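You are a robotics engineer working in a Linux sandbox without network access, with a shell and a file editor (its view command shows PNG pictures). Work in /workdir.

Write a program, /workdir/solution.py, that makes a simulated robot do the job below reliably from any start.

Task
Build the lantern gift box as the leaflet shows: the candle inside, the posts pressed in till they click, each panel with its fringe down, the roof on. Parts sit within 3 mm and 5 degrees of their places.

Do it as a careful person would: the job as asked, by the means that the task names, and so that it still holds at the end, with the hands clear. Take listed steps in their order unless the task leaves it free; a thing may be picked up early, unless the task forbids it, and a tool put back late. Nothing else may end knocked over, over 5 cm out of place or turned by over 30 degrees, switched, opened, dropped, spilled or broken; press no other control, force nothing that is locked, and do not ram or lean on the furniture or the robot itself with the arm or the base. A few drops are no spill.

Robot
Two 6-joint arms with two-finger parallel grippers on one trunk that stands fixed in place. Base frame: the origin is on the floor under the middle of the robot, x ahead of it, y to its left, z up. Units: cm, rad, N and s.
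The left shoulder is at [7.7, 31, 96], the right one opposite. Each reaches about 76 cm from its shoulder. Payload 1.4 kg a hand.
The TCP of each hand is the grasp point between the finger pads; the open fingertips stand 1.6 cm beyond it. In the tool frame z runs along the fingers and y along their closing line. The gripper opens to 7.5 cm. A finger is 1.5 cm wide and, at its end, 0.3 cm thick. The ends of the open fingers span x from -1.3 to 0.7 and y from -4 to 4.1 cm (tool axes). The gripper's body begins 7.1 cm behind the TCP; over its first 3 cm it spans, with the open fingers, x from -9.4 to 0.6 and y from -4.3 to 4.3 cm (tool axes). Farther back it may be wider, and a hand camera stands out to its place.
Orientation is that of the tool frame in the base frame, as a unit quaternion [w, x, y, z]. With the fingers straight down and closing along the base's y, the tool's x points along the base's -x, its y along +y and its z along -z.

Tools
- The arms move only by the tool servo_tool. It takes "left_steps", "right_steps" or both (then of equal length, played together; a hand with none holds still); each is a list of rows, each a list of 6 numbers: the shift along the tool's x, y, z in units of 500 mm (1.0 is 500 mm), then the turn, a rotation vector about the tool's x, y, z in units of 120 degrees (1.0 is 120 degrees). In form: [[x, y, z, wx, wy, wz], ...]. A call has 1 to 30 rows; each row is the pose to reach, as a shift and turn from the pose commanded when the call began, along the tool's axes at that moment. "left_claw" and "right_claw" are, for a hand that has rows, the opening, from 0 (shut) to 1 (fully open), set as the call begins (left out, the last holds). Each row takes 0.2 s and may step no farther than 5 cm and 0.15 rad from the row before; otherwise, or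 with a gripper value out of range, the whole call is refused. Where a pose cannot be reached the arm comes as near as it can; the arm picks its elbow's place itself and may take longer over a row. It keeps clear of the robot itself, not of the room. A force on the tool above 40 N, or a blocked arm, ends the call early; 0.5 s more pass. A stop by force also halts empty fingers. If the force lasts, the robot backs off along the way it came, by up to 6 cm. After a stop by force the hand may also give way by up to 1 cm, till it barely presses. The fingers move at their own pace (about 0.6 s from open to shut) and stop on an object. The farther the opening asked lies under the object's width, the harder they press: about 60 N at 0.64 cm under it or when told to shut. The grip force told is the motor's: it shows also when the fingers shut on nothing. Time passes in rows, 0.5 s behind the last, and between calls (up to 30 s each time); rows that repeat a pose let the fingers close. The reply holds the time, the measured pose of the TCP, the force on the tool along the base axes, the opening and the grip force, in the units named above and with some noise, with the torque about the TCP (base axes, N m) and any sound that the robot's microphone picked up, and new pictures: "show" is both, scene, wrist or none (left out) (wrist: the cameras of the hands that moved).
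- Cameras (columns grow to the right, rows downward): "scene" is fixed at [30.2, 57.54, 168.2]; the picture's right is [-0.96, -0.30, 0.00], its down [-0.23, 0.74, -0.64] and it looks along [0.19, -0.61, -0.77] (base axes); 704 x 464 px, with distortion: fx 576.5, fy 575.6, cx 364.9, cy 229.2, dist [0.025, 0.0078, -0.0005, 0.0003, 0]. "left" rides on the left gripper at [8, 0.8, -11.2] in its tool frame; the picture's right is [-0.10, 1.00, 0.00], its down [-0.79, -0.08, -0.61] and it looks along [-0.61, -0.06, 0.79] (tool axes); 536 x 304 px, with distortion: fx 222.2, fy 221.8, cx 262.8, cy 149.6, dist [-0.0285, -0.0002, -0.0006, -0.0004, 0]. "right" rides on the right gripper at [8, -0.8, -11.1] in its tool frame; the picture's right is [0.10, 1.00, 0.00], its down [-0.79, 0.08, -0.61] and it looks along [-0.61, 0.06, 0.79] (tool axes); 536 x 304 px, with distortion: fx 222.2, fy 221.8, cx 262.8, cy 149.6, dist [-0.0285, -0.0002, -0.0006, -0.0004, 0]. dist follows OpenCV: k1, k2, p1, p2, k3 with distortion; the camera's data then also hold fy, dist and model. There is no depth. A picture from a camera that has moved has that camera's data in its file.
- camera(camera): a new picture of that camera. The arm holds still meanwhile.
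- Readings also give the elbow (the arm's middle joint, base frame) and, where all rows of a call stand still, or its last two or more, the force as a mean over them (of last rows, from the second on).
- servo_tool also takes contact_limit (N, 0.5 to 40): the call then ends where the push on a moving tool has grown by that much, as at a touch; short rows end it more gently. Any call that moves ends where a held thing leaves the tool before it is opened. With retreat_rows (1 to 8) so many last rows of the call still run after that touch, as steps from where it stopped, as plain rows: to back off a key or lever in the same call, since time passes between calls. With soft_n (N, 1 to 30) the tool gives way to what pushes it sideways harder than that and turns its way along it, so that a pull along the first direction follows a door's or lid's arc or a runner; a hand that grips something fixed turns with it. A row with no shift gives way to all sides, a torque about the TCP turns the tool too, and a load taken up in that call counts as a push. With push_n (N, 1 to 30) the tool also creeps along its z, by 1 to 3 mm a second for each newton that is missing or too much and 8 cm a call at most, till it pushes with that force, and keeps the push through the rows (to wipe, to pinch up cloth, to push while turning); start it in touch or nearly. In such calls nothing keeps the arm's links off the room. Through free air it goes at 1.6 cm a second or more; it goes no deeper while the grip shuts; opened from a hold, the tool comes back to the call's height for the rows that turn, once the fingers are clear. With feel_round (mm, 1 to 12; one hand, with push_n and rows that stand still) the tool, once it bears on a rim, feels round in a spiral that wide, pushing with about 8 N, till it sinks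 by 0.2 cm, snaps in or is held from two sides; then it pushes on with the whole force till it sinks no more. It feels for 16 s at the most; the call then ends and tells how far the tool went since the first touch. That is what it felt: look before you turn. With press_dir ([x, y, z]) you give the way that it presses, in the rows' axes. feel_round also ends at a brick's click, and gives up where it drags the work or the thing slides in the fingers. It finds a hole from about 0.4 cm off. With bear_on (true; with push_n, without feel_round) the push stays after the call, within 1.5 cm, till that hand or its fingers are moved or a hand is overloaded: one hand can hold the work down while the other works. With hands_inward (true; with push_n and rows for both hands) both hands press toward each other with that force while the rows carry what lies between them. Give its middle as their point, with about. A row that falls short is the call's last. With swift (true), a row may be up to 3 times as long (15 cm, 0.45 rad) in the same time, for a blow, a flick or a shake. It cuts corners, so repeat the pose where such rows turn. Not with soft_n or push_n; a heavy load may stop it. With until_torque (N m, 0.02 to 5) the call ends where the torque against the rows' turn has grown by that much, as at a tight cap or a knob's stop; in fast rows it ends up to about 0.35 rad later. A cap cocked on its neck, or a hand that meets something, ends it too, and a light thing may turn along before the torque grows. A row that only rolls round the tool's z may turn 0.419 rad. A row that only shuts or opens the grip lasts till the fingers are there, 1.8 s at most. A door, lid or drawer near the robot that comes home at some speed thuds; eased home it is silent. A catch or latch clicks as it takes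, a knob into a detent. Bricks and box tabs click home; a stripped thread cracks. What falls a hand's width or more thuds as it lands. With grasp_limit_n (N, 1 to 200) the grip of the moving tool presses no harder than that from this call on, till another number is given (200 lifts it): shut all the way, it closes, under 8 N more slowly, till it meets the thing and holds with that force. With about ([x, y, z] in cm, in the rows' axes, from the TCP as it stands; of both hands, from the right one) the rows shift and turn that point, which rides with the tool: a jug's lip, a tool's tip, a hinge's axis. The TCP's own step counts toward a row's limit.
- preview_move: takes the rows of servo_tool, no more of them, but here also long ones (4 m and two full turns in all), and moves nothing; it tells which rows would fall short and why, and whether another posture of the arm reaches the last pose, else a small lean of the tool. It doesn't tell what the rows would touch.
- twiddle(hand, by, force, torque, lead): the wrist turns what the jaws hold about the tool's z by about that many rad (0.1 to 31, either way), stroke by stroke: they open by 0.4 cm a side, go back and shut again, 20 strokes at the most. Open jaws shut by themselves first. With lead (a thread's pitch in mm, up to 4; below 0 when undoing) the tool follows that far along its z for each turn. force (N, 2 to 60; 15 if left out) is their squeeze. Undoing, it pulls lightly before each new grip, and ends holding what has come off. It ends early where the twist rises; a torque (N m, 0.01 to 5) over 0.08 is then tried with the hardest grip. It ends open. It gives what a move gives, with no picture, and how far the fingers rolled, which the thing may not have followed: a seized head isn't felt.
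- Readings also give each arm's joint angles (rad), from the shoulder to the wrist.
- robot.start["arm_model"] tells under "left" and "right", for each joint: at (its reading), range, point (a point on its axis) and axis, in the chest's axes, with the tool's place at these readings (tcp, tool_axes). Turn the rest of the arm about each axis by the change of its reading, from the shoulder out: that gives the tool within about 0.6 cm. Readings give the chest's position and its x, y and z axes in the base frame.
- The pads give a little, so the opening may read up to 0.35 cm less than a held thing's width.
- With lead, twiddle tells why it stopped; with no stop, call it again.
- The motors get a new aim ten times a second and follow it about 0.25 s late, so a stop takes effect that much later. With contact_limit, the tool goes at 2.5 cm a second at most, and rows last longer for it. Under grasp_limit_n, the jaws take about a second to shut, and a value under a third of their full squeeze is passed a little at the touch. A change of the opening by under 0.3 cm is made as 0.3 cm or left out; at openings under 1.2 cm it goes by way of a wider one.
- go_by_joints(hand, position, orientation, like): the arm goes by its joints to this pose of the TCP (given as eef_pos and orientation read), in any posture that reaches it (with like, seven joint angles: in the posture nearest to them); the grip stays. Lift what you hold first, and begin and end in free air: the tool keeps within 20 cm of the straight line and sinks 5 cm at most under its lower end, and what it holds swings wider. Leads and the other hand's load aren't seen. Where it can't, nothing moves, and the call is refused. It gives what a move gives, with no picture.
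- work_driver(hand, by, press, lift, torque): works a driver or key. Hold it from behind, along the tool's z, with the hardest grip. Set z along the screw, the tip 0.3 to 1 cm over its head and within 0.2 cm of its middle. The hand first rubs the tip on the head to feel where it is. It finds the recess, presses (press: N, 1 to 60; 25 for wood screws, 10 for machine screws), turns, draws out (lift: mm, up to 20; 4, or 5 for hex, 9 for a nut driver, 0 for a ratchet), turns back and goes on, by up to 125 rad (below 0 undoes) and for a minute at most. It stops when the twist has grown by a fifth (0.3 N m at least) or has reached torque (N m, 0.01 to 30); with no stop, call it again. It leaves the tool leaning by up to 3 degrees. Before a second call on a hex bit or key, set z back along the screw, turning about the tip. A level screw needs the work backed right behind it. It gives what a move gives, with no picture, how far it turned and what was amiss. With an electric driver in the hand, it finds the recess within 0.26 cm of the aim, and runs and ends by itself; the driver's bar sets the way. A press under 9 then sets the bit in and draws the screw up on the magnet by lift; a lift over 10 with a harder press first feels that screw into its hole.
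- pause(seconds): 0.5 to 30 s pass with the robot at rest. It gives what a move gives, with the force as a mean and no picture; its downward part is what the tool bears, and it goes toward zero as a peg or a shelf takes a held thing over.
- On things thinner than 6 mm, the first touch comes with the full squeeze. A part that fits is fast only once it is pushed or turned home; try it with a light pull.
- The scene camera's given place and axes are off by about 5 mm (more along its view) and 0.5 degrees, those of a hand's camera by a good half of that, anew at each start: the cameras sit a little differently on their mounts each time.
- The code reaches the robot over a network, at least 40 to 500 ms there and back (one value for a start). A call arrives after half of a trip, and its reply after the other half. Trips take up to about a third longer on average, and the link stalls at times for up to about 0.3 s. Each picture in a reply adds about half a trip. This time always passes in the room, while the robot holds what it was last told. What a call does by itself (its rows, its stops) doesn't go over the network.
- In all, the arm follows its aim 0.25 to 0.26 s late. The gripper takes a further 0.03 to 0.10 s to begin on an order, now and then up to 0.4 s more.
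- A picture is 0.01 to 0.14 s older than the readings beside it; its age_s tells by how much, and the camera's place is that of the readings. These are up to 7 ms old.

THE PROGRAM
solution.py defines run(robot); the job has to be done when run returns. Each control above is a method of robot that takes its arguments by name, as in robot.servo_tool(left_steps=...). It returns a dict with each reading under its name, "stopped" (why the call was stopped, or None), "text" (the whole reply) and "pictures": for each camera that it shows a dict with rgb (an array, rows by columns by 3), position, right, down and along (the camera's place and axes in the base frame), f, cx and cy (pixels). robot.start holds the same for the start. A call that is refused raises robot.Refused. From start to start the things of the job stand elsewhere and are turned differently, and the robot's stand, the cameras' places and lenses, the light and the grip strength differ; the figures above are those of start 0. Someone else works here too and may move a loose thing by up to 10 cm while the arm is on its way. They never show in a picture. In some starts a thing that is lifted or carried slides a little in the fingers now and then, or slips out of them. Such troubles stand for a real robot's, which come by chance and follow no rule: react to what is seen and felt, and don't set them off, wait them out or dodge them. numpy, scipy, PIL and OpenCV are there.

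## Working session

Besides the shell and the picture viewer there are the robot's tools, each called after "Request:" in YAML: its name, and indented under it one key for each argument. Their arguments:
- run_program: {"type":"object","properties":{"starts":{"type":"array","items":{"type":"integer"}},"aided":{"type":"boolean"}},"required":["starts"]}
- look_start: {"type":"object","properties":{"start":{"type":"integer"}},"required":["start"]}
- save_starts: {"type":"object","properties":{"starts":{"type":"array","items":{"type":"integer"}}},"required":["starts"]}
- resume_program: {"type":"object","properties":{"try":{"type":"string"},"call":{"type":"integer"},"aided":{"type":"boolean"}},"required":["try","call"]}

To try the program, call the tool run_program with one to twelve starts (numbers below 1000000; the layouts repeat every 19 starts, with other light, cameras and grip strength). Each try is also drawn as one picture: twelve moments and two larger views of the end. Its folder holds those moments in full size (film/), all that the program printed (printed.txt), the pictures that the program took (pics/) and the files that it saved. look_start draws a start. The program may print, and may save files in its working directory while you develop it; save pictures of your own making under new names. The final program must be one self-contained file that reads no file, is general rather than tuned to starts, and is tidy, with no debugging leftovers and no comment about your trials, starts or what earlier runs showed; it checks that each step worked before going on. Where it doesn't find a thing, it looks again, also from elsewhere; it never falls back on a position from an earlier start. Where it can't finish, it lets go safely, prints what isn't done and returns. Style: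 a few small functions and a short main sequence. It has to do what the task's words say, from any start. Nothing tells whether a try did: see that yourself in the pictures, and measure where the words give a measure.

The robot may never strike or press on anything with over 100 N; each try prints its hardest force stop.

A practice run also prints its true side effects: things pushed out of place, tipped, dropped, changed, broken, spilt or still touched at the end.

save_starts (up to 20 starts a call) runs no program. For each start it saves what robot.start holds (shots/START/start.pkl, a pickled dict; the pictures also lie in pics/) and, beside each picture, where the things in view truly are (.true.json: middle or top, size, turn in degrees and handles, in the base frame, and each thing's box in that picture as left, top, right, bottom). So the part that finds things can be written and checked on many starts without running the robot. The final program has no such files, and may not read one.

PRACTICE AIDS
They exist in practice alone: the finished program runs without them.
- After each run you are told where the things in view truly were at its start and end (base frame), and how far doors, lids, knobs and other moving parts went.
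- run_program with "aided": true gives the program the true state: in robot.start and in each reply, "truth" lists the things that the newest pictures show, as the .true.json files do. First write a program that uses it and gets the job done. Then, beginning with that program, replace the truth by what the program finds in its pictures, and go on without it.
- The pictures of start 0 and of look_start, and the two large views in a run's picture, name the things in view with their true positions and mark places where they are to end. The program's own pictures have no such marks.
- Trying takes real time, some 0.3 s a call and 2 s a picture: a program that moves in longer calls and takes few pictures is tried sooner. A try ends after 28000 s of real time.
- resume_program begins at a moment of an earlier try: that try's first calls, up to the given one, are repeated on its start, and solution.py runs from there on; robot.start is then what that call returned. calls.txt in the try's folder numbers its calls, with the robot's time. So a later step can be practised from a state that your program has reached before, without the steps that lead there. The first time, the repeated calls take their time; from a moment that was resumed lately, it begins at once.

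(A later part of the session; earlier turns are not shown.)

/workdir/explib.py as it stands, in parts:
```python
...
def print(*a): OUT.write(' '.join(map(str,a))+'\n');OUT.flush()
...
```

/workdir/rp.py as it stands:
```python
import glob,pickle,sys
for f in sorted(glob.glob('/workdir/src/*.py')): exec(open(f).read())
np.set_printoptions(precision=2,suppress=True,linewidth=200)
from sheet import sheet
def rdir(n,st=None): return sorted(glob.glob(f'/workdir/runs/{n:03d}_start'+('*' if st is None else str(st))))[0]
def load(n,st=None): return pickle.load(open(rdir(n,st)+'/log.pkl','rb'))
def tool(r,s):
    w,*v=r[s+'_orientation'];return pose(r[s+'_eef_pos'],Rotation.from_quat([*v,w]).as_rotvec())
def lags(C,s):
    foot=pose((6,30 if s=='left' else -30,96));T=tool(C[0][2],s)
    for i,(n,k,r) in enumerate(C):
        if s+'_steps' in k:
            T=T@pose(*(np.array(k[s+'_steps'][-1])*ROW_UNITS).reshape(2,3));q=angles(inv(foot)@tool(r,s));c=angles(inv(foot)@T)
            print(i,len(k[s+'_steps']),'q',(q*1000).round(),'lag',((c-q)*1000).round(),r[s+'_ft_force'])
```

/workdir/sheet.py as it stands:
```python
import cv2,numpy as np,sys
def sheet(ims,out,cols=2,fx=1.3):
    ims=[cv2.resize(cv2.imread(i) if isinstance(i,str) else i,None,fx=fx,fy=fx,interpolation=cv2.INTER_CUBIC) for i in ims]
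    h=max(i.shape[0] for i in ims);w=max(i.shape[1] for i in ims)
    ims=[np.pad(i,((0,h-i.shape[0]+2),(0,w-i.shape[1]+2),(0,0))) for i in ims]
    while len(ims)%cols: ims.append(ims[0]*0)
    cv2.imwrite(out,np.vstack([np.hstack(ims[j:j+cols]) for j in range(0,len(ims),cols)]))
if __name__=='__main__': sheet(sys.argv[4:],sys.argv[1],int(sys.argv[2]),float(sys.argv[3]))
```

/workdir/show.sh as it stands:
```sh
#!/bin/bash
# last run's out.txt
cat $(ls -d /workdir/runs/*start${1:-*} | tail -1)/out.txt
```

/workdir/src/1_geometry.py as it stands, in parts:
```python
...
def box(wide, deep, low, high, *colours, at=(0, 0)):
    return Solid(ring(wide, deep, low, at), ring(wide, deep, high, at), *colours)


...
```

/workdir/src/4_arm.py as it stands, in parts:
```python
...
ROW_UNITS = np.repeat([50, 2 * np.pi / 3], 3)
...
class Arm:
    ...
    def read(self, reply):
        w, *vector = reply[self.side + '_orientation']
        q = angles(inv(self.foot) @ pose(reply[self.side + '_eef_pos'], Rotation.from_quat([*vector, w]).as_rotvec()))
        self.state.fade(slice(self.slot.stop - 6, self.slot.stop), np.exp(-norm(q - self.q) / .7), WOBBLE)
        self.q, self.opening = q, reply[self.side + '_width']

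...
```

```bash
cd /workdir; ./show.sh 22 | grep -v -e look -e settle | cut -c1-170 | head -60
```

```text
PLAN 16 t40 base left 0.04 lean 10 [48.26  4.89] [34.5  1.5]
  took base 4.12 [ 0.11  0.04  0.63 -0.1   0.32 -0.03]
PLAN 36 t80 candle left 0.17 lean 10 [46.8  43.04] [34.57  1.5 ]
  took candle 3.96 [-0.16  0.07  0.07 -0.06  0.13 -0.07]
  hover [-0.01 -0.02  1.54 -0.08 -0.51 -0.05]
  down [-0.09 -0.02  0.12  0.16 -0.11 -0.02]
  end [-0.06 -0.02  0.17  0.14 -0.13 -0.04] 0.18 0.06
  left at [0.05 0.04 0.05 0.19 0.2  0.02] 0.75
SHIFT stand [0 0 0]
PLAN 59 t123 post right 0.04 lean 15 [ 53.79 -15.48] [39.13  6.11]
  took post 1.72 [ 0.29  0.01  0.04 -0.06  0.05  0.13]
  hover [-0.05 -0.01  2.01 -0.12  0.17  0.12]
  down [ 0.12 -0.09  1.37  0.06 -0.17  0.04]
   ! 81 stopped in row 3 (right hand): it sank and bears again, or is held from two sides; the commanded pose is now the measured one {'the right tool went since the firs
  felt [ 0.14  0.16  0.01 -0.34 -0.06 -0.49] True
  end [-0.02 -0.01  0.04 -0.33  0.09 -0.74] 0.04 0.04
  left at [-0.02  0.02  0.02 -0.1  -0.01 -0.1 ] 0.97
PLAN 85 t186 post right 0.03 lean 15 [ 55.04 -20.85] [29.94  6.23]
  took post 1.72 [ 0.16  0.04 -0.02  0.13  0.21 -0.02]
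  hover [0.03 0.   2.03 0.24 0.14 0.29]
  down [ 0.17 -0.05  1.58  0.17 -0.09  0.11]
   ! 101 None {'the right tool went since the first touch': [0.17, 0.23, 0.02]}
  felt [ 0.17 -0.21  1.49  1.47  1.95 -0.52] False
  end [ 0.15 -0.12  1.65  1.51  2.05 -0.49] 1.70 0.16
  hover [ 1.04 -0.79  1.89 -1.03 -2.16 -0.09]
  down [ 1.15 -0.8   1.61 -1.12 -2.24 -0.1 ]
   ! 121 None {'the right tool went since the first touch': [0.19, 0.24, -0.01]}
  felt [ 1.21 -1.01  1.43  0.26 -0.45 -0.57] False
  end [ 1.21 -0.91  1.61  0.37 -0.6  -0.55] 1.62 1.22
  hover [ 1.24 -0.44  2.12 -1.13 -2.31  0.15]
  down [ 1.24 -0.52  1.53 -1.2  -2.22  0.07]
   ! 141 None {'the right tool went since the first touch': [0.21, 0.21, -0.01]}
  felt [ 1.3  -0.68  1.43  0.36 -0.6  -0.57] False
  end [ 1.29 -0.63  1.59  0.5  -0.61 -0.56] 1.61 1.30
  hover [ 0.91 -0.48  1.95 -0.99 -1.32 -0.15]
  down [ 1.2  -0.62  1.54 -1.27 -1.9   0.2 ]
   ! 161 None {'the right tool went since the first touch': [0.2, 0.22, -0.01]}
  felt [ 1.28 -0.82  1.44  0.3  -0.27 -0.59] False
  end [ 1.23 -0.74  1.6   0.31 -0.28 -0.43] 1.61 1.23
  hover [ 1.13 -0.76  2.12 -1.45 -1.52  0.12]
  down [ 1.29 -0.92  1.58 -1.26 -2.19  0.02]
   ! 181 None {'the right tool went since the first touch': [0.17, 0.24, -0.01]}
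  felt [ 1.39 -1.03  1.43  0.03 -0.31 -0.63] False
  end [ 1.36 -0.98  1.59  0.1  -0.39 -0.63] 1.60 1.37
  hover [ 0.71 -0.74  2.06 -1.06 -1.66 -0.03]
  down [ 0.75 -0.74  1.54 -1.16 -1.73  0.04]
   ! 201 None {'the right tool went since the first touch': [0.2, 0.22, 0.0]}
  felt [ 0.77 -0.92  1.4   0.31  0.14 -0.58] False
  end [ 0.79 -0.84  1.59  0.39  0.06 -0.63] 1.60 0.85
  hover [ 1.02 -0.56  2.1  -1.29 -1.89 -0.11]
  down [ 0.98 -0.61  1.56 -1.11 -1.74 -0.25]
   ! 221 None {'the right tool went since the first touch': [0.21, 0.21, -0.01]}
  felt [ 1.07 -0.74  1.43  0.44 -0.28 -0.88] False
  end [ 1.05 -0.67  1.59  0.5  -0.32 -0.65] 1.61 1.06
  hover [ 0.89 -0.44  2.08 -1.29 -1.89 -0.08]
  down [ 0.92 -0.5   1.55 -1.03 -1.81 -0.14]
   ! 241 None {'the right tool went since the first touch': [0.17, 0.25, -0.01]}
  felt [ 1.06 -0.63  1.43 -0.02  0.01 -0.56] False
  end [ 1.04 -0.55  1.59  0.05  0.05 -0.61] 1.59 1.05
TROUBLE the post does not go in
```

```bash
cd /workdir; cat > crop.py <<'EOF'
# crop.py folder n1 n2 ... [box x0 y0 x1 y1] [fx f] : sheet of overlays, upright
import sys,cv2,glob,numpy as np
from sheet import sheet
a=sys.argv[1:];d=sorted(glob.glob('runs/*'+a[0]))[-1] if not a[0].startswith('/') else a[0];box=None;fx=1;cols=2
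if 'box' in a: i=a.index('box');box=list(map(int,a[i+1:i+5]));del a[i:i+5]
if 'fx' in a: i=a.index('fx');fx=float(a[i+1]);del a[i:i+2]
if 'cols' in a: i=a.index('cols');cols=int(a[i+1]);del a[i:i+2]
ims=[]
for n in a[1:]:
    im=cv2.imread(f'{d}/o{int(n):03d}.jpg')
    if im.shape[0]==456: im=im[::-1,::-1]
    if box: im=im[box[1]:box[3],box[0]:box[2]]
    im=np.ascontiguousarray(im);cv2.putText(im,n,(3,14),0,.5,(0,255,255),1);ims.append(im)
sheet(ims,'v/a.png',cols,fx)
EOF
python crop.py 015_start19 46 49 51 68 box 250 80 560 400 cols 4; python - <<'EOF'
exec(open('/workdir/rp.py').read())
C=load(15,22)[0]
print(C[101][2]['text'][:900])
for i in range(99,108): print(i,len(C[i][1]['right_steps']),np.array(C[i][1]['right_steps'][-1])*ROW_UNITS,C[i][2]['right_eef_pos'],C[i][2]['right_ft_force'],C[i][2]['clock'])
EOF
```

```text
clock: 234.3
left_eef_pos: [21.58, 53.4, 99.96]
left_orientation: [0.167, -0.453, 0.87, 0.099]
left_ft_force: [0.1, -0.2, 0.8]
left_mean force: [-0.06, 0.02, 0.05]
left_wrist_torque: [-0.01, -0.01, 0.04]
left_width: 6.48
left_grip_force: 0.0
left_joint angles: [-0.972, -0.155, 0.0, 1.895, 1.012, 1.588, -0.016]
left_elbow: [4.8, 28.3, 122.09]
right_eef_pos: [29.22, 9.23, 83.17]
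right_orientation: [0.12, -0.689, 0.705, 0.118]
right_ft_force: [-1.8, -1.4, 10.1]
right_mean force: [-1.27, -2.51, 9.18]
right_wrist_torque: [-0.28, 0.1, -0.09]
right_width: 1.72
right_grip_force: 55.0
right_joint angles: [1.021, 0.684, 0.0, 1.496, 0.665, 1.403, -0.503]
right_elbow: [15.8, -14.11, 116.51]
right joints allow a turn about the tool's z of: [2.618, -1.571]
the right tool went since the first touch: [0.17, 0.23, 0.02]
chest position: [-0.01, -0.01, 95.99]
chest axes: [[1.0, 0.0, 0.0001], [0.0, 1.0, 0.0
99 1 [0. 0. 0. 0. 0. 0.] [28.89, 8.92, 83.79] [-0.9, -0.2, -0.2] 215.3
100 4 [ 0.48  0.05  1.14  0.   -0.    0.  ] [28.94, 9.04, 83.36] [0.9, 0.6, 6.0] 217.2
101 3 [0. 0. 0. 0. 0. 0.] [29.22, 9.23, 83.17] [-1.8, -1.4, 10.1] 234.3
102 1 [0. 0. 0. 0. 0. 0.] [29.22, 9.23, 83.17] [-1.9, -3.1, 8.8] 235.2
103 1 [-0.31 -0.07 -0.99 -0.    0.   -0.  ] [29.72, 9.9, 83.35] [-0.7, -1.7, 3.2] 236.5
104 7 [ 0.54  0.2   0.38  0.02 -0.04 -0.02] [29.57, 9.71, 83.41] [-0.3, 0.6, 8.9] 238.6
105 7 [ 0.11  0.17 -0.45 -0.    0.01  0.  ] [29.48, 9.67, 83.43] [-1.7, -2.0, 5.7] 240.7
106 7 [-0.06 -0.01 -0.28 -0.    0.    0.  ] [29.42, 9.32, 83.4] [-2.2, -1.9, 3.8] 242.8
107 1 [0. 0. 0. 0. 0. 0.] [29.42, 9.32, 83.4] [-1.8, -1.9, 4.5] 243.6
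```

View /workdir/v/a.png

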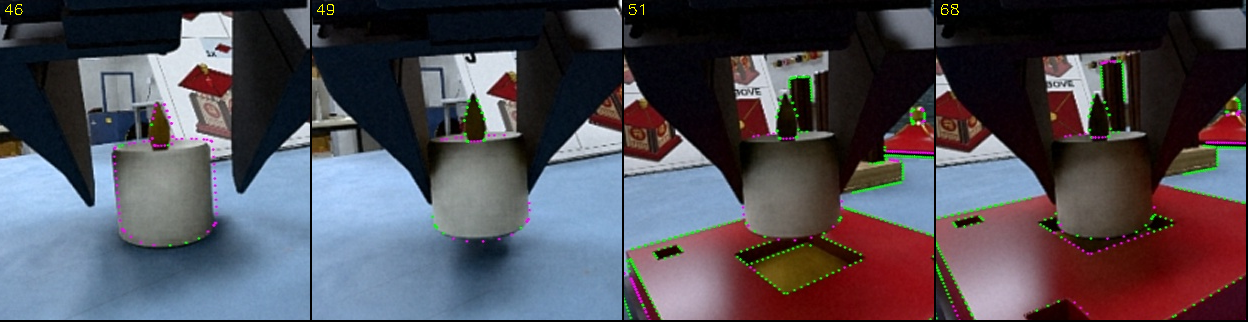

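```bash
cd /workdir; ./show.sh 32 | grep -v -e look -e settle | cut -c1-130 | head -90
```

```text
PLAN 16 t39 base left 0.06 lean 10 [41.99  3.26] [34.5  1.5]
  took base 4.12 [ 0.16 -0.03  0.4  -0.28  0.08  0.19]
PLAN 36 t76 candle left 0.39 lean 20 [59.06 29.34] [34.66  1.53]
  took candle 3.96 [-0.21  0.03  0.01  0.27 -0.07 -0.01]
  hover [-0.01  0.08  1.43 -0.21 -0.29 -0.22]
  down [-0.11 -0.01  0.69  0.03 -0.1   0.06]
  end [-0.08 -0.    0.73  0.12 -0.03  0.06] 0.73 0.08
  hover [ 0.08  0.01  1.51 -0.08  0.13  0.09]
  down [-0.02 -0.12  0.78  0.13  0.07  0.13]
  end [-0.02 -0.06  0.8   0.17  0.12  0.07] 0.81 0.06
  hover [-0.13  0.13  1.33  0.18 -0.16 -0.  ]
  down [-0.19  0.06  0.26  0.51 -0.26 -0.05]
  end [-0.18  0.06  0.29  0.5  -0.16  0.01] 0.31 0.18
  left at [ 0.05 -0.07  0.05  0.16  0.07 -0.01] 0.68
SHIFT stand [-12  -4   0]
  took post 1.72 [-0.06  0.07  0.05  0.14 -0.07 -0.05]
PLAN 88 t177 post right 0.33 lean 30 [53.15 -4.96] [39.21  6.21]
  took post 1.72 [-0.09  0.22  0.02 -0.25 -0.26  0.09]
  hover [ 0.06  0.    1.95 -0.01 -0.16  0.22]
  down [ 0.1  -0.02  1.4  -0.07 -0.07  0.11]
   ! 109 stopped in row 3 (right hand): it sank and bears again, or is held from two sides; the commanded pose is now the measured
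  felt [ 0.09  0.04  0.12  0.   -1.44 -0.13] True
  end [-0.02 -0.01  0.05 -0.08 -1.4  -0.09] 0.08 0.03
  left at [-0.02  0.02  0.02 -0.01 -0.1  -0.01] 0.95
PLAN 113 t232 post right 0.47 lean 30 [ 57.73 -11.58] [30.04  6.22]
  took post 1.72 [ 0.01 -0.07 -0.26 -0.33  0.31 -0.59]
  hover [ 0.03  0.05  2.08 -0.19 -0.1   0.09]
  down [ 0.05 -0.01  1.39 -0.11 -0.17  0.11]
   ! 130 stopped in row 3 (right hand): it sank and bears again, or is held from two sides; the commanded pose is now the measured
  felt [ 0.14  0.16  0.09  0.13 -1.43  0.16] True
  end [-0.06  0.02  0.08  0.05 -1.33  0.11] 0.10 0.06
  left at [-0.02 -0.    0.04  0.05 -0.06 -0.01] 0.98
PLAN 134 t283 post right 0.78 lean 40 [58.78 -6.17] [39.19 -2.94]
  took post 1.72 [ 0.14  0.01 -0.12  0.51 -0.09  0.44]
  hover [-0.01  0.05  2.01  0.15  0.33  0.05]
  down [ 0.08  0.02  1.36 -0.17 -0.38  0.28]
   ! 152 stopped in row 3 (right hand): it sank and bears again, or is held from two sides; the commanded pose is now the measured
  felt [ 0.01 -0.08  0.13  1.97 -1.82  0.51] True
  end [ 0.    0.    0.02  1.72 -1.98  1.07] 0.08 0.02
  left at [ 0.02 -0.03  0.04  0.17  0.11 -0.01] 0.97
  took post 1.72 [ 0.18  0.1   0.04  0.08  0.27 -0.06]
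PLAN 169 t347 post right 0.59 lean 45 [61.08 -6.45] [30.1  -2.99]
  took post 1.72 [ 0.16 -0.06 -0.05  0.09  0.03 -0.07]
  hover [ 0.    0.02  1.98  0.11  0.21 -0.14]
  down [ 0.22 -0.1   1.35  0.01 -0.56 -0.09]
   ! 190 None {'the right tool went since the first touch': [-0.17, 0.15, -0.05]}
  felt [ 0.83 -0.14  1.26 -4.98 -5.63 -0.03] False
  end [ 0.28 -0.39  1.46 -4.99 -1.58 -0.58] 1.57 0.40
  hover [-0.11  0.06  1.95  0.33  0.6   0.06]
  down [-0.14  0.03  0.91 -0.11 -0.01  0.05]
  press 12 [-0.05  0.16  0.24 -0.28 -0.41  0.42] False
   ! 210 None {'heard': 'snap'}
  press 20 [-0.09  0.09  0.13 -0.39 -0.68  0.1 ] True
  end [-0.12 -0.01  0.05 -0.37 -0.5   0.01] 0.06 0.12
  left at [-0.01  0.01  0.01 -0.1  -0.03  0.03] 0.97
SHIFT rack [0 0 0]
PLAN 214 t435 panel left 0.17 lean 10 [40.95 26.18] [34.72  6.08]
  took panel 0.20 [-0.15  0.07 -0.11  0.15  0.11  0.11]
  hover [ 0.09 -0.02 10.69 -0.23  0.06 -0.23]
  down [-0.03 -0.09  8.55 -0.26  0.08 -0.11]
  end [ 0.08 -0.05 -0.05  0.   -0.47  0.01] -0.01 0.08
  left at [ 0.   -0.02  0.01  0.21 -0.01 -0.21] 0.83
PLAN 239 t484 panel left 0.16 lean 10 [44.18 24.47] [30.03  1.57]
  took panel 0.20 [-0.04  0.12  0.05  0.05 -0.04  0.05]
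  hover [ 0.06  0.05 10.65  0.01  0.    0.05]
  down [ 0.03  0.06  9.5   0.38 -0.57  0.22]
   ! 265 stopped in row 8 (left hand): the force on the tool passed its limit at 48 N (the readings are from after the stop); the 
   ! 266 None {'stops so far': '1, the hardest at 48 N'}
  end [  2.98   0.02   9.48   3.63 -12.43  -0.37] 10.37 3.08
   ! 267 None {'stops so far': '1, the hardest at 48 N'}
   ! 268 None {'stops so far': '1, the hardest at 48 N'}
   ! 269 None {'stops so far': '1, the hardest at 48 N'}
   ! 270 None {'stops so far': '1, the hardest at 48 N'}
   ! 271 None {'stops so far': '1, the hardest at 48 N'}
   ! 272 None {'stops so far': '1, the hardest at 48 N'}
   ! 273 None {'stops so far': '1, the hardest at 48 N'}
   ! 274 None {'stops so far': '1, the hardest at 48 N'}
   ! 275 None {'stops so far': '1, the hardest at 48 N'}
   ! 276 None {'stops so far': '1, the hardest at 48 N'}
   ! 277 None {'stops so far': '1, the hardest at 48 N'}
   ! 278 None {'stops so far': '1, the hardest at 48 N'}
   ! 279 None {'stops so far': '1, the hardest at 48 N'}
   ! 280 None {'stops so far': '1, the hardest at 48 N'}
   ! 281 None {'stops so far': '1, the hardest at 48 N'}
  hover [-1.52  0.33 11.12  1.68  9.08 -0.98]
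   ! 282 None {'stops so far': '1, the hardest at 48 N'}
  down [-0.36  0.06  9.33  0.89  0.95 -0.02]
   ! 283 stopped in row 8 (left hand): the force on the tool passed its limit at 40 N (the readings are from after the stop); the 
   ! 284 None {'stops so far': '2, the hardest at 48 N'}
  end [-0.18 -0.03  8.66  3.36  5.79 -1.25] 9.08 0.21
```

```bash
cd /workdir; ./show.sh 28 | grep -v -e look -e settle | cut -c1-130 | head -64
```

```text
PLAN 16 t43 base left 0.76 lean 50 [63.75  6.36] [34.5  1.5]
  took base 4.07 [ 0.52  0.34 -0.25 -0.55  2.11  0.98]
PLAN 39 t97 candle right 0.35 lean 20 [52.19 -3.14] [34.75  1.14]
  took candle 3.94 [ 0.07 -0.01  0.12 -0.42  0.21 -0.27]
  hover [ 0.07  0.03  1.41  0.38 -0.28  0.24]
  down [ 0.03 -0.02  0.73  0.27 -0.27  0.16]
  end [ 0.04 -0.08  0.79  0.21 -0.19  0.16] 0.80 0.09
  hover [ 0.   -0.03  1.46 -0.04  0.16  0.23]
  down [-0.05 -0.07  0.25  0.08  0.15  0.24]
  end [-0.04 -0.09  0.29  0.04  0.14  0.28] 0.29 0.10
  left at [ 0.09 -0.02  0.01 -0.08  0.    0.01] 0.72
SHIFT stand [0 0 0]
PLAN 71 t169 post right 0.09 lean 15 [ 50.13 -15.48] [39.31  5.97]
  took post 1.73 [ 0.06  0.11  0.05 -0.24  0.3   0.18]
  hover [ 0.07  0.03  2.05  0.22 -0.13  0.46]
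  down [-0.04  0.01  0.86  0.04 -0.23  0.03]
   ! 88 None {'heard': 'snap'}
  press 12 [-0.06 -0.05  0.05  0.22 -0.23 -0.1 ] True
  end [-0.08 -0.    0.08  0.21 -0.17  0.03] 0.09 0.08
  left at [-0.03 -0.01  0.01 -0.11  0.01  0.05] 0.75
PLAN 92 t207 post right 0.11 lean 15 [ 54.15 -22.29] [30.14  5.92]
  took post 1.73 [ 0.11  0.06  0.07  0.1   0.27 -0.08]
  hover [0.05 0.05 2.04 0.13 0.08 0.11]
  down [-0.    0.08  0.69  0.13 -0.08  0.13]
   ! 113 None {'heard': 'snap'}
  press 12 [-0.01  0.05  0.09 -0.12 -0.17  0.07] True
  end [ 0.    0.09  0.1  -0.06 -0.08  0.1 ] 0.10 0.09
  left at [-0.01  0.04  0.04  0.11  0.09  0.06] 0.97
PLAN 117 t258 post right 0.09 lean 15 [ 48.7  -20.98] [39.39 -3.3 ]
  took post 1.73 [ 0.15 -0.01  0.04  0.24  0.31  0.15]
  hover [-0.    0.09  1.99 -0.08  0.07  0.28]
  down [ 0.05 -0.21  1.34 -0.19 -0.04  0.29]
   ! 133 None {'the right tool went since the first touch': [-0.16, 0.18, 0.0]}
  felt [ 0.35 -0.01  1.34 -2.34  1.22 -0.17] False
  end [ 0.1  -0.21  1.44 -2.64  1.41 -0.54] 1.50 0.22
  hover [-0.02 -0.02  2.15 -0.09 -0.47  0.17]
  down [-0.05 -0.14  1.45 -0.09 -0.47  0.16]
   ! 149 None {'the right tool went since the first touch': [-0.16, 0.16, -0.01]}
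  felt [ 0.25  0.06  1.37 -2.01  0.86  0.15] False
  end [-0.01 -0.13  1.47 -2.27  1.04 -0.11] 1.53 0.13
  hover [ 0.08  0.25  2.08  0.21 -0.   -0.06]
  down [ 0.2   0.15  1.46 -0.02 -0.07  0.29]
   ! 161 stopped in row 3 (right hand): it sank and bears again, or is held from two sides; the commanded pose is now the measured
  felt [ 0.07  0.17  0.34 -1.39 -0.09  0.26] False
  press 12 [-0.31 -0.3   1.47 -1.75  0.2   0.56] False
  end [-0.15 -0.24  1.5  -2.03  0.48  0.51] 1.54 0.25
  hover [ 0.04 -0.05  1.94  0.16 -0.03 -0.05]
  down [ 0.05 -0.12  1.42  0.16 -0.03 -0.05]
   ! 174 None {'the right tool went since the first touch': [-0.15, 0.17, 0.0]}
  felt [ 0.29  0.05  1.37 -1.75  1.29 -0.17] False
  end [ 0.06 -0.13  1.48 -2.06  1.47 -0.31] 1.53 0.14
  hover [ 0.06 -0.07  1.82  0.14 -0.   -0.01]
  down [ 0.04 -0.19  1.48  0.02 -0.1   0.11]
   ! 188 None {'the right tool went since the first touch': [-0.16, 0.15, 0.0]}
  felt [ 0.32  0.    1.42 -2.02  1.1  -0.12] False
  end [ 0.11 -0.19  1.49 -2.2   1.17 -0.46] 1.54 0.20
  hover [-0.17 -0.08  2.07 -0.2   0.08 -0.37]
  down [-0.17 -0.12  1.49  0.14 -0.2   0.02]
   ! 198 None {'the right tool went since the first touch': [-0.18, 0.15, 0.0]}
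  felt [ 0.08  0.08  1.45 -2.13  1.18  0.22] False
  end [-0.16 -0.13  1.49 -2.33  1.37 -0.09] 1.55 0.17
  hover [ 0.07  0.17  1.93 -0.1   0.32 -0.01]
  down [ 0.04  0.04  0.9   0.11 -0.19  0.41]
  press 12 [ 0.02  0.05  0.25  0.91 -0.22  1.  ] False
```

```bash
cd /workdir; ./show.sh 32 | awk '/PLAN 239/,/! 266/' | cut -c1-130;  ./show.sh 28 | awk '/SHIFT rack/,0' | grep -v settle | cut -c1-130 | head -50
```

```text
PLAN 239 t484 panel left 0.16 lean 10 [44.18 24.47] [30.03  1.57]
  look 242 l ra0.95
  settle 243 x1 0.14
  look 244 l ra0.95
  look 246 l ra0.94
  took panel 0.20 [-0.04  0.12  0.05  0.05 -0.04  0.05]
  look 249 l ra0.97 pa0.98 held [-0.01 -0.   -0.01 -0.02 -0.02 -0.15]
  look 252 l ba0.89 st0.88 ro0.84 pa0.75 held [ 0.07  0.    0.07  2.72  4.48 -1.26]
  settle 254 x2 0.11
  look 255 l ba0.93 st0.99 ro0.80 pa0.88 held [ 0.48  0.09  0.28  0.71 -4.35 -0.36]
  settle 256 x1 0.09
  look 257 l ba0.88 st0.85 ro0.83 held [ 0.47  0.09  0.28  0.69 -4.35 -0.36]
  settle 258 x1 0.11
  look 259 l ba0.87 st0.82 ro0.85 pa0.59 held [ 0.88  0.11  0.09  1.7  -1.94 -1.31]
  settle 262 x3 0.10
  look 263 l ba0.88 st1.00 ro0.82 held [ 0.88  0.11  0.09  1.7  -1.95 -1.31]
  hover [ 0.06  0.05 10.65  0.01  0.    0.05]
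  down [ 0.03  0.06  9.5   0.38 -0.57  0.22]
   ! 265 stopped in row 8 (left hand): the force on the tool passed its limit at 48 N (the readings are from after the stop); the 
   ! 266 None {'stops so far': '1, the hardest at 48 N'}
SHIFT rack [0 0 0]
PLAN 250 t602 panel left 0.18 lean 10 [39.06 18.53] [34.97  5.69]
  look 256 l ba0.91 st0.85 ra0.93 ro0.98
  look 260 l ba0.89 st0.82 ra0.92 ro0.79
  look 263 l ba0.93 st0.90 ra0.94 ro0.79
  look 265 l ba0.92 st0.91 ra0.91 ro0.79
  took panel 0.22 [ 0.03  0.04 -0.01  0.04 -0.09 -0.01]
  look 268 l ba0.84 st0.96 ra0.91 ro0.69 pa0.93 held [-0.03  0.01  0.01  0.03 -0.54  0.17]
  look 270 l ba0.93 st0.93 ra0.96 ro0.85 pa1.00 held [-0.03  0.01  0.01  0.01 -0.42  0.2 ]
  look 273 l ba0.95 st0.89 ra0.98 ro0.87 pa1.00 held [-0.03  0.01  0.01 -0.01 -0.31  0.21]
  look 275 l ba0.93 st0.89 ra0.98 ro0.90 pa0.96 held [-0.03  0.01  0.01 -0.02 -0.24  0.22]
  hover [-0.03  0.09 10.61  0.13 -0.16  0.17]
  down [-0.17  0.14  9.66  0.58  0.86  0.02]
  look 277 l ba0.93 st0.91 ra0.95 ro0.86 pa0.98 held [-0.03  0.01  0.01 -0.04 -0.25  0.21]
  end [-0.18  0.13  9.67  0.63  0.88  0.13] 9.74 0.18
  look 280 l ba0.92 st0.91 ra0.98 ro0.91 pa1.00 held [-0.03  0.01  0.01 -0.04 -0.16  0.21]
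  hover [ 0.01 -0.02 10.6  -0.14  0.14 -0.29]
  down [-0.12  0.12  9.64  0.46  0.83 -0.11]
  look 282 l ba0.92 st0.92 ra0.98 ro0.86 pa1.00 held [-0.03  0.01  0.01 -0.08 -0.24  0.2 ]
  end [-0.19  0.11  9.68  0.37  0.97 -0.16] 9.75 0.19
  look 287 l ba0.93 st0.94 ra0.98 ro0.93 pa1.00 held [-0.03  0.01  0.01 -0.06 -0.18  0.2 ]
  look 291 l ba0.93 st0.89 ra0.98 ro0.86 pa1.00 held [-0.03  0.01  0.01 -0.05 -0.14  0.2 ]
  hover [ 0.1  -0.03 10.61 -0.02 -0.29  0.01]
  down [ 0.17  0.05  8.48  0.12 -0.2   0.1 ]
  look 294 l ba0.90 st0.97 ra0.95 ro0.77 held [-0.03  0.01  0.01 -0.06 -0.15  0.2 ]
  end [ 0.03  0.06 -0.05 -0.07 -0.13 -0.13] -0.04 0.07
  look 297 l ba0.87 st0.95 ra0.98 ro0.90
  left at [ 0.   -0.    0.    0.02  0.   -0.13] 0.94
PLAN 297 t706 panel left 0.17 lean 10 [42.63 17.67] [30.49  0.86]
  look 300 l ba0.76 st0.90 ra0.93
  look 302 l ba0.76 st0.90 ra0.90 ro0.95
  look 304 l ba0.84 st0.81 ra0.91 ro0.92
  look 306 l ba0.84 st0.94 ra0.92
  took panel 0.22 [ 0.06  0.06 -0.02  0.1   0.07 -0.1 ]
  look 309 l ba0.80 st0.96 ra0.92 ro0.92 pa0.96 held [-0.01  0.    0.01  0.06 -0.35  0.07]
  look 311 l ba0.87 st0.94 ro0.82 held [-0.01  0.    0.01  0.06 -0.35  0.07]
  look 315 l ba0.85 st0.98 ro0.92 pa0.54 held [ 0.28  0.04 -0.16  3.31  2.91 -0.44]
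  look 319 l ba0.81 st0.95 ro0.92 pa0.85 held [ 0.71  0.08 -0.49  0.84 -6.98  0.85]
  look 323 l ba0.84 st0.92 ro0.77 pa0.59 held [ 1.32  0.06 -0.62  2.93 -9.57 -0.74]
  look 327 l ba0.82 st0.94 ro0.75 pa0.54 held [  1.13   0.07  -0.8    5.86 -10.25  -3.36]
  hover [-0.1   0.8  10.7   3.79  0.4   2.39]
  down [-0.06  0.82  9.82  1.06  0.71  1.03]
  look 329 l ba0.79 st0.93 ro0.72 held [  1.13   0.07  -0.8    5.87 -10.27  -3.36]
  end [0.02 0.83 9.77 1.21 0.82 2.4 ] 9.83 1.00
  look 334 l ba0.52 st0.91 ro0.80 pa0.46 held [ 1.07 -0.   -0.53  5.88 -9.09 -6.37]
  look 337 l st0.82 ro0.67 pa0.84 held [ -0.85  -0.05   0.79   5.88 -14.69  -6.32]
  look 341 l ba0.71 st0.98 ro0.66 pa0.76 held [ -1.11   0.02   1.12   3.98 -23.81  -4.  ]
TROUBLE out of reach
  look 343 l ba0.75 st0.99 ro0.77 pa0.53 held [ -1.11   0.02   0.94   4.01 -23.95  -3.81]
  look 345 l ba0.84 st0.96 ro0.81 pa0.82 held [ -0.91   0.05   0.71   3.33 -20.08  -3.41]
```

```bash
cd /workdir; python crop.py 015_start28 275 309 311 315 box 230 0 570 456 cols 4 fx .9; cp v/a.png v/b.png;  python crop.py 015_start32 249 252 255 263 box 230 0 570 456 cols 4 fx .9; python sheet.py v/a.png 1 1 v/b.png v/a.png
```

```text
(no output)
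```

View /workdir/v/a.png

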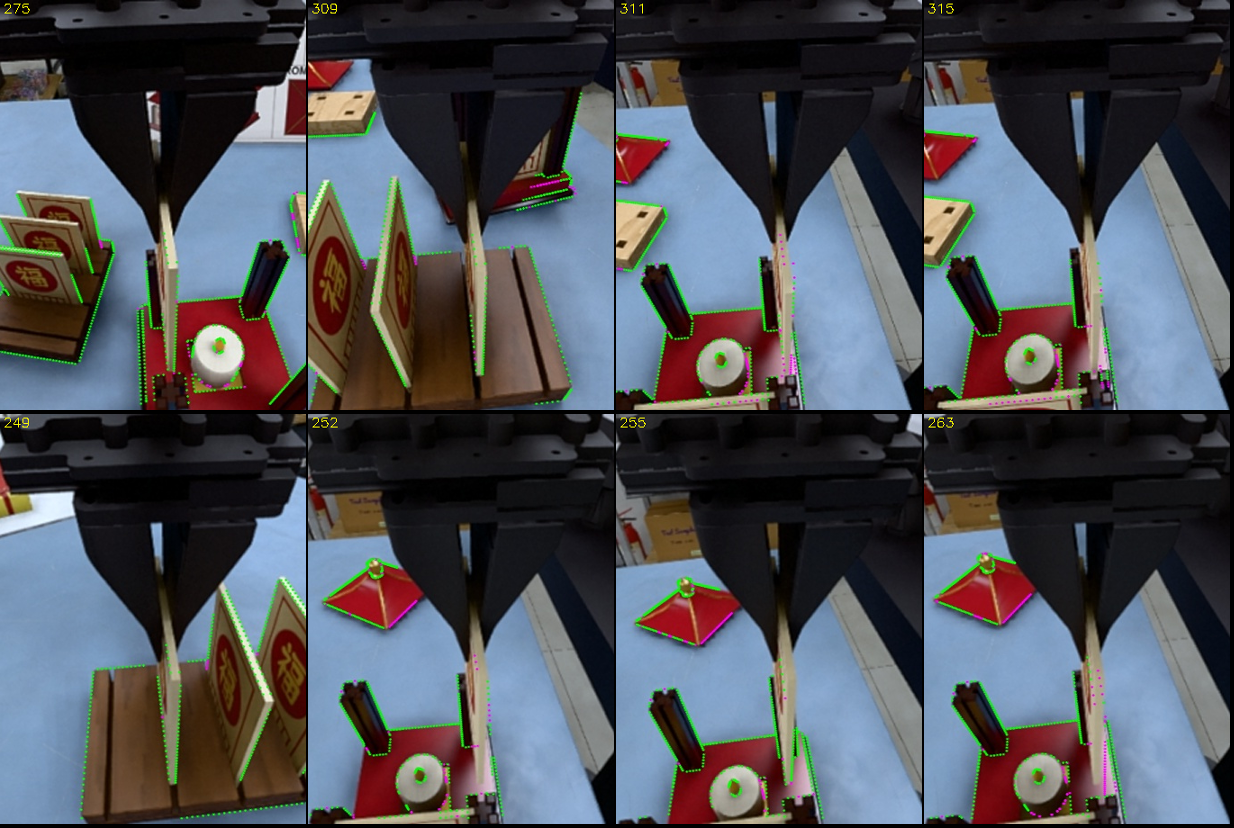

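```bash
cd /workdir && ls && wc -l src/*.py && cat src/1_geometry.py src/2_filter.py
```

```text
a.py
ba.py
crop.py
dbg.py
dev.py
dry.py
e.py
e_full.py
explib.py
fr.py
ka.py
kin.py
lg.py
mk.sh
pics
reach.py
replay.py
rp.py
runs
sheet.py
shots
show.sh
solution.py
src
src_old
start0
t1.py
t2.py
t3.py
t4.py
tab.py
v
vis0.py
  134 src/1_geometry.py
   65 src/2_filter.py
  211 src/3_vision.py
  188 src/4_arm.py
  163 src/5_bench.py
  297 src/6_job.py
 1058 total
"""Builds the lantern gift box: candle, four posts, four panels, roof.

One Kalman filter holds the places of all things and the errors of both arms and all cameras.
It is fed with the edges of known shapes in the pictures. Units: cm, rad, N.
"""
from collections import namedtuple
from itertools import product

import cv2
import numpy as np
from numpy.linalg import inv, norm
from scipy.spatial import ConvexHull
from scipy.spatial.transform import Rotation

X, Y, Z = np.eye(3)
QUARTER = np.pi / 2
TABLE = 74.0


class Trouble(Exception):
    """A step did not work."""


# ---------------------------------------------------------------- frames

def pose(shift=(0, 0, 0), turn=(0, 0, 0)):
    T = np.eye(4)
    T[:3, :3] = cv2.Rodrigues(np.array(turn, float))[0]
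    T[:3, 3] = shift
    return T


def twist(T):
    return np.r_[T[:3, 3], Rotation.from_matrix(T[:3, :3]).as_rotvec()]


def moved(T, points):
    return points @ T[:3, :3].T + T[:3, 3]


def adjoint(T):
    R = T[:3, :3]
    return np.block([[R, np.cross(T[:3, 3], R.T).T], [0 * R, R]])


def yaw(T):
    return np.arctan2(T[1, 0], T[0, 0])


def raised(T, height):
    return pose(height * Z) @ T


def turns(count, whole=2 * np.pi):
    return [pose(turn=whole * k / count * Z) for k in range(count)]


def grid(xs, ys):
    return np.array([(x, y, 0) for x in xs for y in ys])


# ---------------------------------------------------------------- shapes

BLUE, RED, MAROON, DARK, WOOD, GOLD, CREAM, BROWN, WAX, HAND = range(10)
TINT = np.array([[.50, .62, .76], [.62, .11, .15], [.26, .04, .07], [.09, .06, .07], [.66, .56, .42],
                 [.62, .48, .17], [.52, .42, .30], [.31, .20, .12], [.68, .67, .62], [0, 0, 0]])
LATITUDE = np.array([.08, .6, .6, .5, .14, .4, .22, .2, .1, 1])
CORNERS = np.array([(1, 1), (-1, 1), (-1, -1), (1, -1)])


class Solid:
    """The convex body between two rings of corners, with points along its edges."""

    def __init__(self, lower, upper, top, side=None):
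        self.corners = np.vstack([lower, upper])
        self.planes = np.unique(ConvexHull(self.corners).equations.round(6), axis=0)
        self.colours = np.where(self.planes[:, 2] > .5, top, top if side is None else side)
        starts = np.vstack([lower, upper, lower])
        spans = np.vstack([np.roll(lower, 1, 0), np.roll(upper, 1, 0), upper]) - starts
        self.outline = np.array([[*(start + span * (i + 1) / (n + 1)), *span / norm(span)]
                                 for start, span in zip(starts, spans)
                                 for n in [int(norm(span) / .33)] for i in range(n)])


def ring(wide, deep, z, at=(0, 0)):
    return np.c_[CORNERS * (wide, deep) / 2 + at, [z] * 4]


def circle(radius, z):
    angles = np.arange(16) * np.pi / 8
    return np.c_[radius * np.cos(angles), radius * np.sin(angles), [z] * 16]


def box(wide, deep, low, high, *colours, at=(0, 0)):
    return Solid(ring(wide, deep, low, at), ring(wide, deep, high, at), *colours)


def taper(low_width, low, high_width, high, colour):
    return Solid(ring(low_width, low_width, low), ring(high_width, high_width, high), colour)


def turned(colour, *profile):
    """A round body with these pairs of radius and height."""
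    return [Solid(circle(*lower), circle(*upper), colour) for lower, upper in zip(profile, profile[1:])]


DECK, FLOOR, SOCKET, POST, TENON, PANEL, RIM = 2.4, 1.6, 4.6, 10.0, 1.4, 9.7, .8
WALLS = [((4.1, 12.56), (s * 4.23, 0)) for s in (1, -1)] + [((12.56, 4.1), (0, s * 4.23)) for s in (1, -1)]
SLOPES = [((7, .96), (5, 1.5)), ((5, 1.5), (3, 2.45)), ((3, 2.45), (1.3, 3.95))]
SHAPES = {
    'base': [box(13.58, 13.58, .32, .98, DARK), box(4.4, 4.4, .98, FLOOR, GOLD),
             *[box(*size, .98, DECK, RED, MAROON, at=at) for size, at in WALLS],
             *[box(1.22, 1.22, 2.3, DECK + .005, DARK, at=at) for at in CORNERS * SOCKET]],
    'stand': [box(10, 10, 0, 2.2, WOOD)],
    'rack': [box(10, 13.9, 0, 2.4, BROWN)],
    'candle': turned(WAX, (1.66, 0), (2.05, .4), (2.05, 3.7)) + turned(GOLD, (.3, 3.4), (.5, 4.3), (.1, 5.6)),
    'post': [box(1.8, 1.8, 0, POST - .15, DARK), box(1.07, 1.07, .15 - TENON, 0, WOOD)],
    'panel': [box(8.1, .3, 0, PANEL, WAX, CREAM)],
    'roof': [box(12.4, 12.4, 0, RIM, DARK), box(14, 14, RIM, .96, RED),
             *[taper(2 * a, low, 2 * b, high, RED) for (a, low), (b, high) in SLOPES],
             *[Solid(*[ring(.22, .22, z + .07, corner * (a - .1)) for a, z in slope], GOLD)
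               for corner, slope in product(CORNERS, SLOPES)],
             *turned(GOLD, (.9, 4.2), (.6, 4.95), (1.05, 5), (1.05, 6.5), (.4, 7))],
}
PERIOD = {'base': QUARTER, 'stand': QUARTER, 'rack': np.pi, 'candle': .3, 'post': QUARTER, 'panel': np.pi, 'roof': QUARTER}

Way = namedtuple('Way', 'grip headings lean symmetry opening width squeeze approach tolerance sinks')
WAYS = {
    'base': Way(FLOOR, 4, .17, 4, 6, 4.1, 200, 2.4, .25, 0),
    'candle': Way(3.1, 12, .17, 12, 6.5, 4, 25, 5, .25, DECK - FLOOR),
    'post': Way(4.8, 4, .26, 4, 3.8, 1.72, 200, 7.7, .25, TENON),
    'panel': Way(PANEL - 1.5, 2, .17, 2, 2, .21, 200, 4, .2, POST),
    'roof': Way(5.8, 12, .17, 4, 4.5, 2.05, 200, 4, .2, RIM),
}


# ---------------------------------------------------------------- the filter and what it tracks

class Filter:
    """The errors of all frames, with their covariance."""

    def __init__(self):
        self.x, self.P = np.zeros(0), np.zeros((0, 0))

    def add(self, spread):
        first = len(self.x)
        self.x, self.P = np.pad(self.x, (0, len(spread))), np.pad(self.P, (0, len(spread)))
        self.P[first:, first:] = np.diag(np.square(spread))
        return slice(first, len(self.x))

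    def fade(self, slot, keep, spread):
        self.x[slot] *= keep
        self.P[slot] *= keep
        self.P[:, slot] *= keep
        self.P[slot, slot] += (1 - keep ** 2) * np.diag(np.square(spread))


class Thing:
    """A frame that stands in the room or rides on another one."""

    def __init__(self, state, kind, parent=None, local=None, spread=(0,) * 6):
        self.state, self.kind, self.parent, self.local = state, kind, parent, local
        self.slot = state.add(spread)
        self.solids = SHAPES.get(kind, [])
        self.outline = np.vstack([np.zeros((0, 6))] + [solid.outline for solid in self.solids])
        self.foot = np.array([corner for solid in self.solids[:1] for corner in solid.corners[:len(solid.corners) // 2]])
        self.match = self.seen = None
        self.lost = local is None

    def pose(self):
        error = self.state.x[self.slot]
        T = self.local @ pose(error[:3], error[3:])
        return self.parent.pose() @ T if self.parent else T

    def jacobian(self):
        J = self.parent.jacobian() if self.parent else np.zeros((6, len(self.state.x)))
        J[:, self.slot] = adjoint(self.pose())
        return J

    def put(self, parent, local, spread):
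        self.parent, self.local, self.lost = parent, local, False
        self.state.fade(self.slot, 0, spread)

    def loosen(self, spread, about=None):
        """Admits that the thing may have moved, along its own axes or those of the given frame."""
        A = np.eye(6) if about is None else adjoint(inv(self.pose()) @ about)
        self.state.P[self.slot, self.slot] += A * np.square(spread) @ A.T

    def root(self):
        return self.parent.root() if isinstance(self.parent, Thing) else self


def flat(shift, turn):
    """The spread of something that stays on its support."""
    return (shift, shift, 0, 0, 0, turn)


def free(shift, turn):
    return (shift,) * 3 + (turn,) * 3
```

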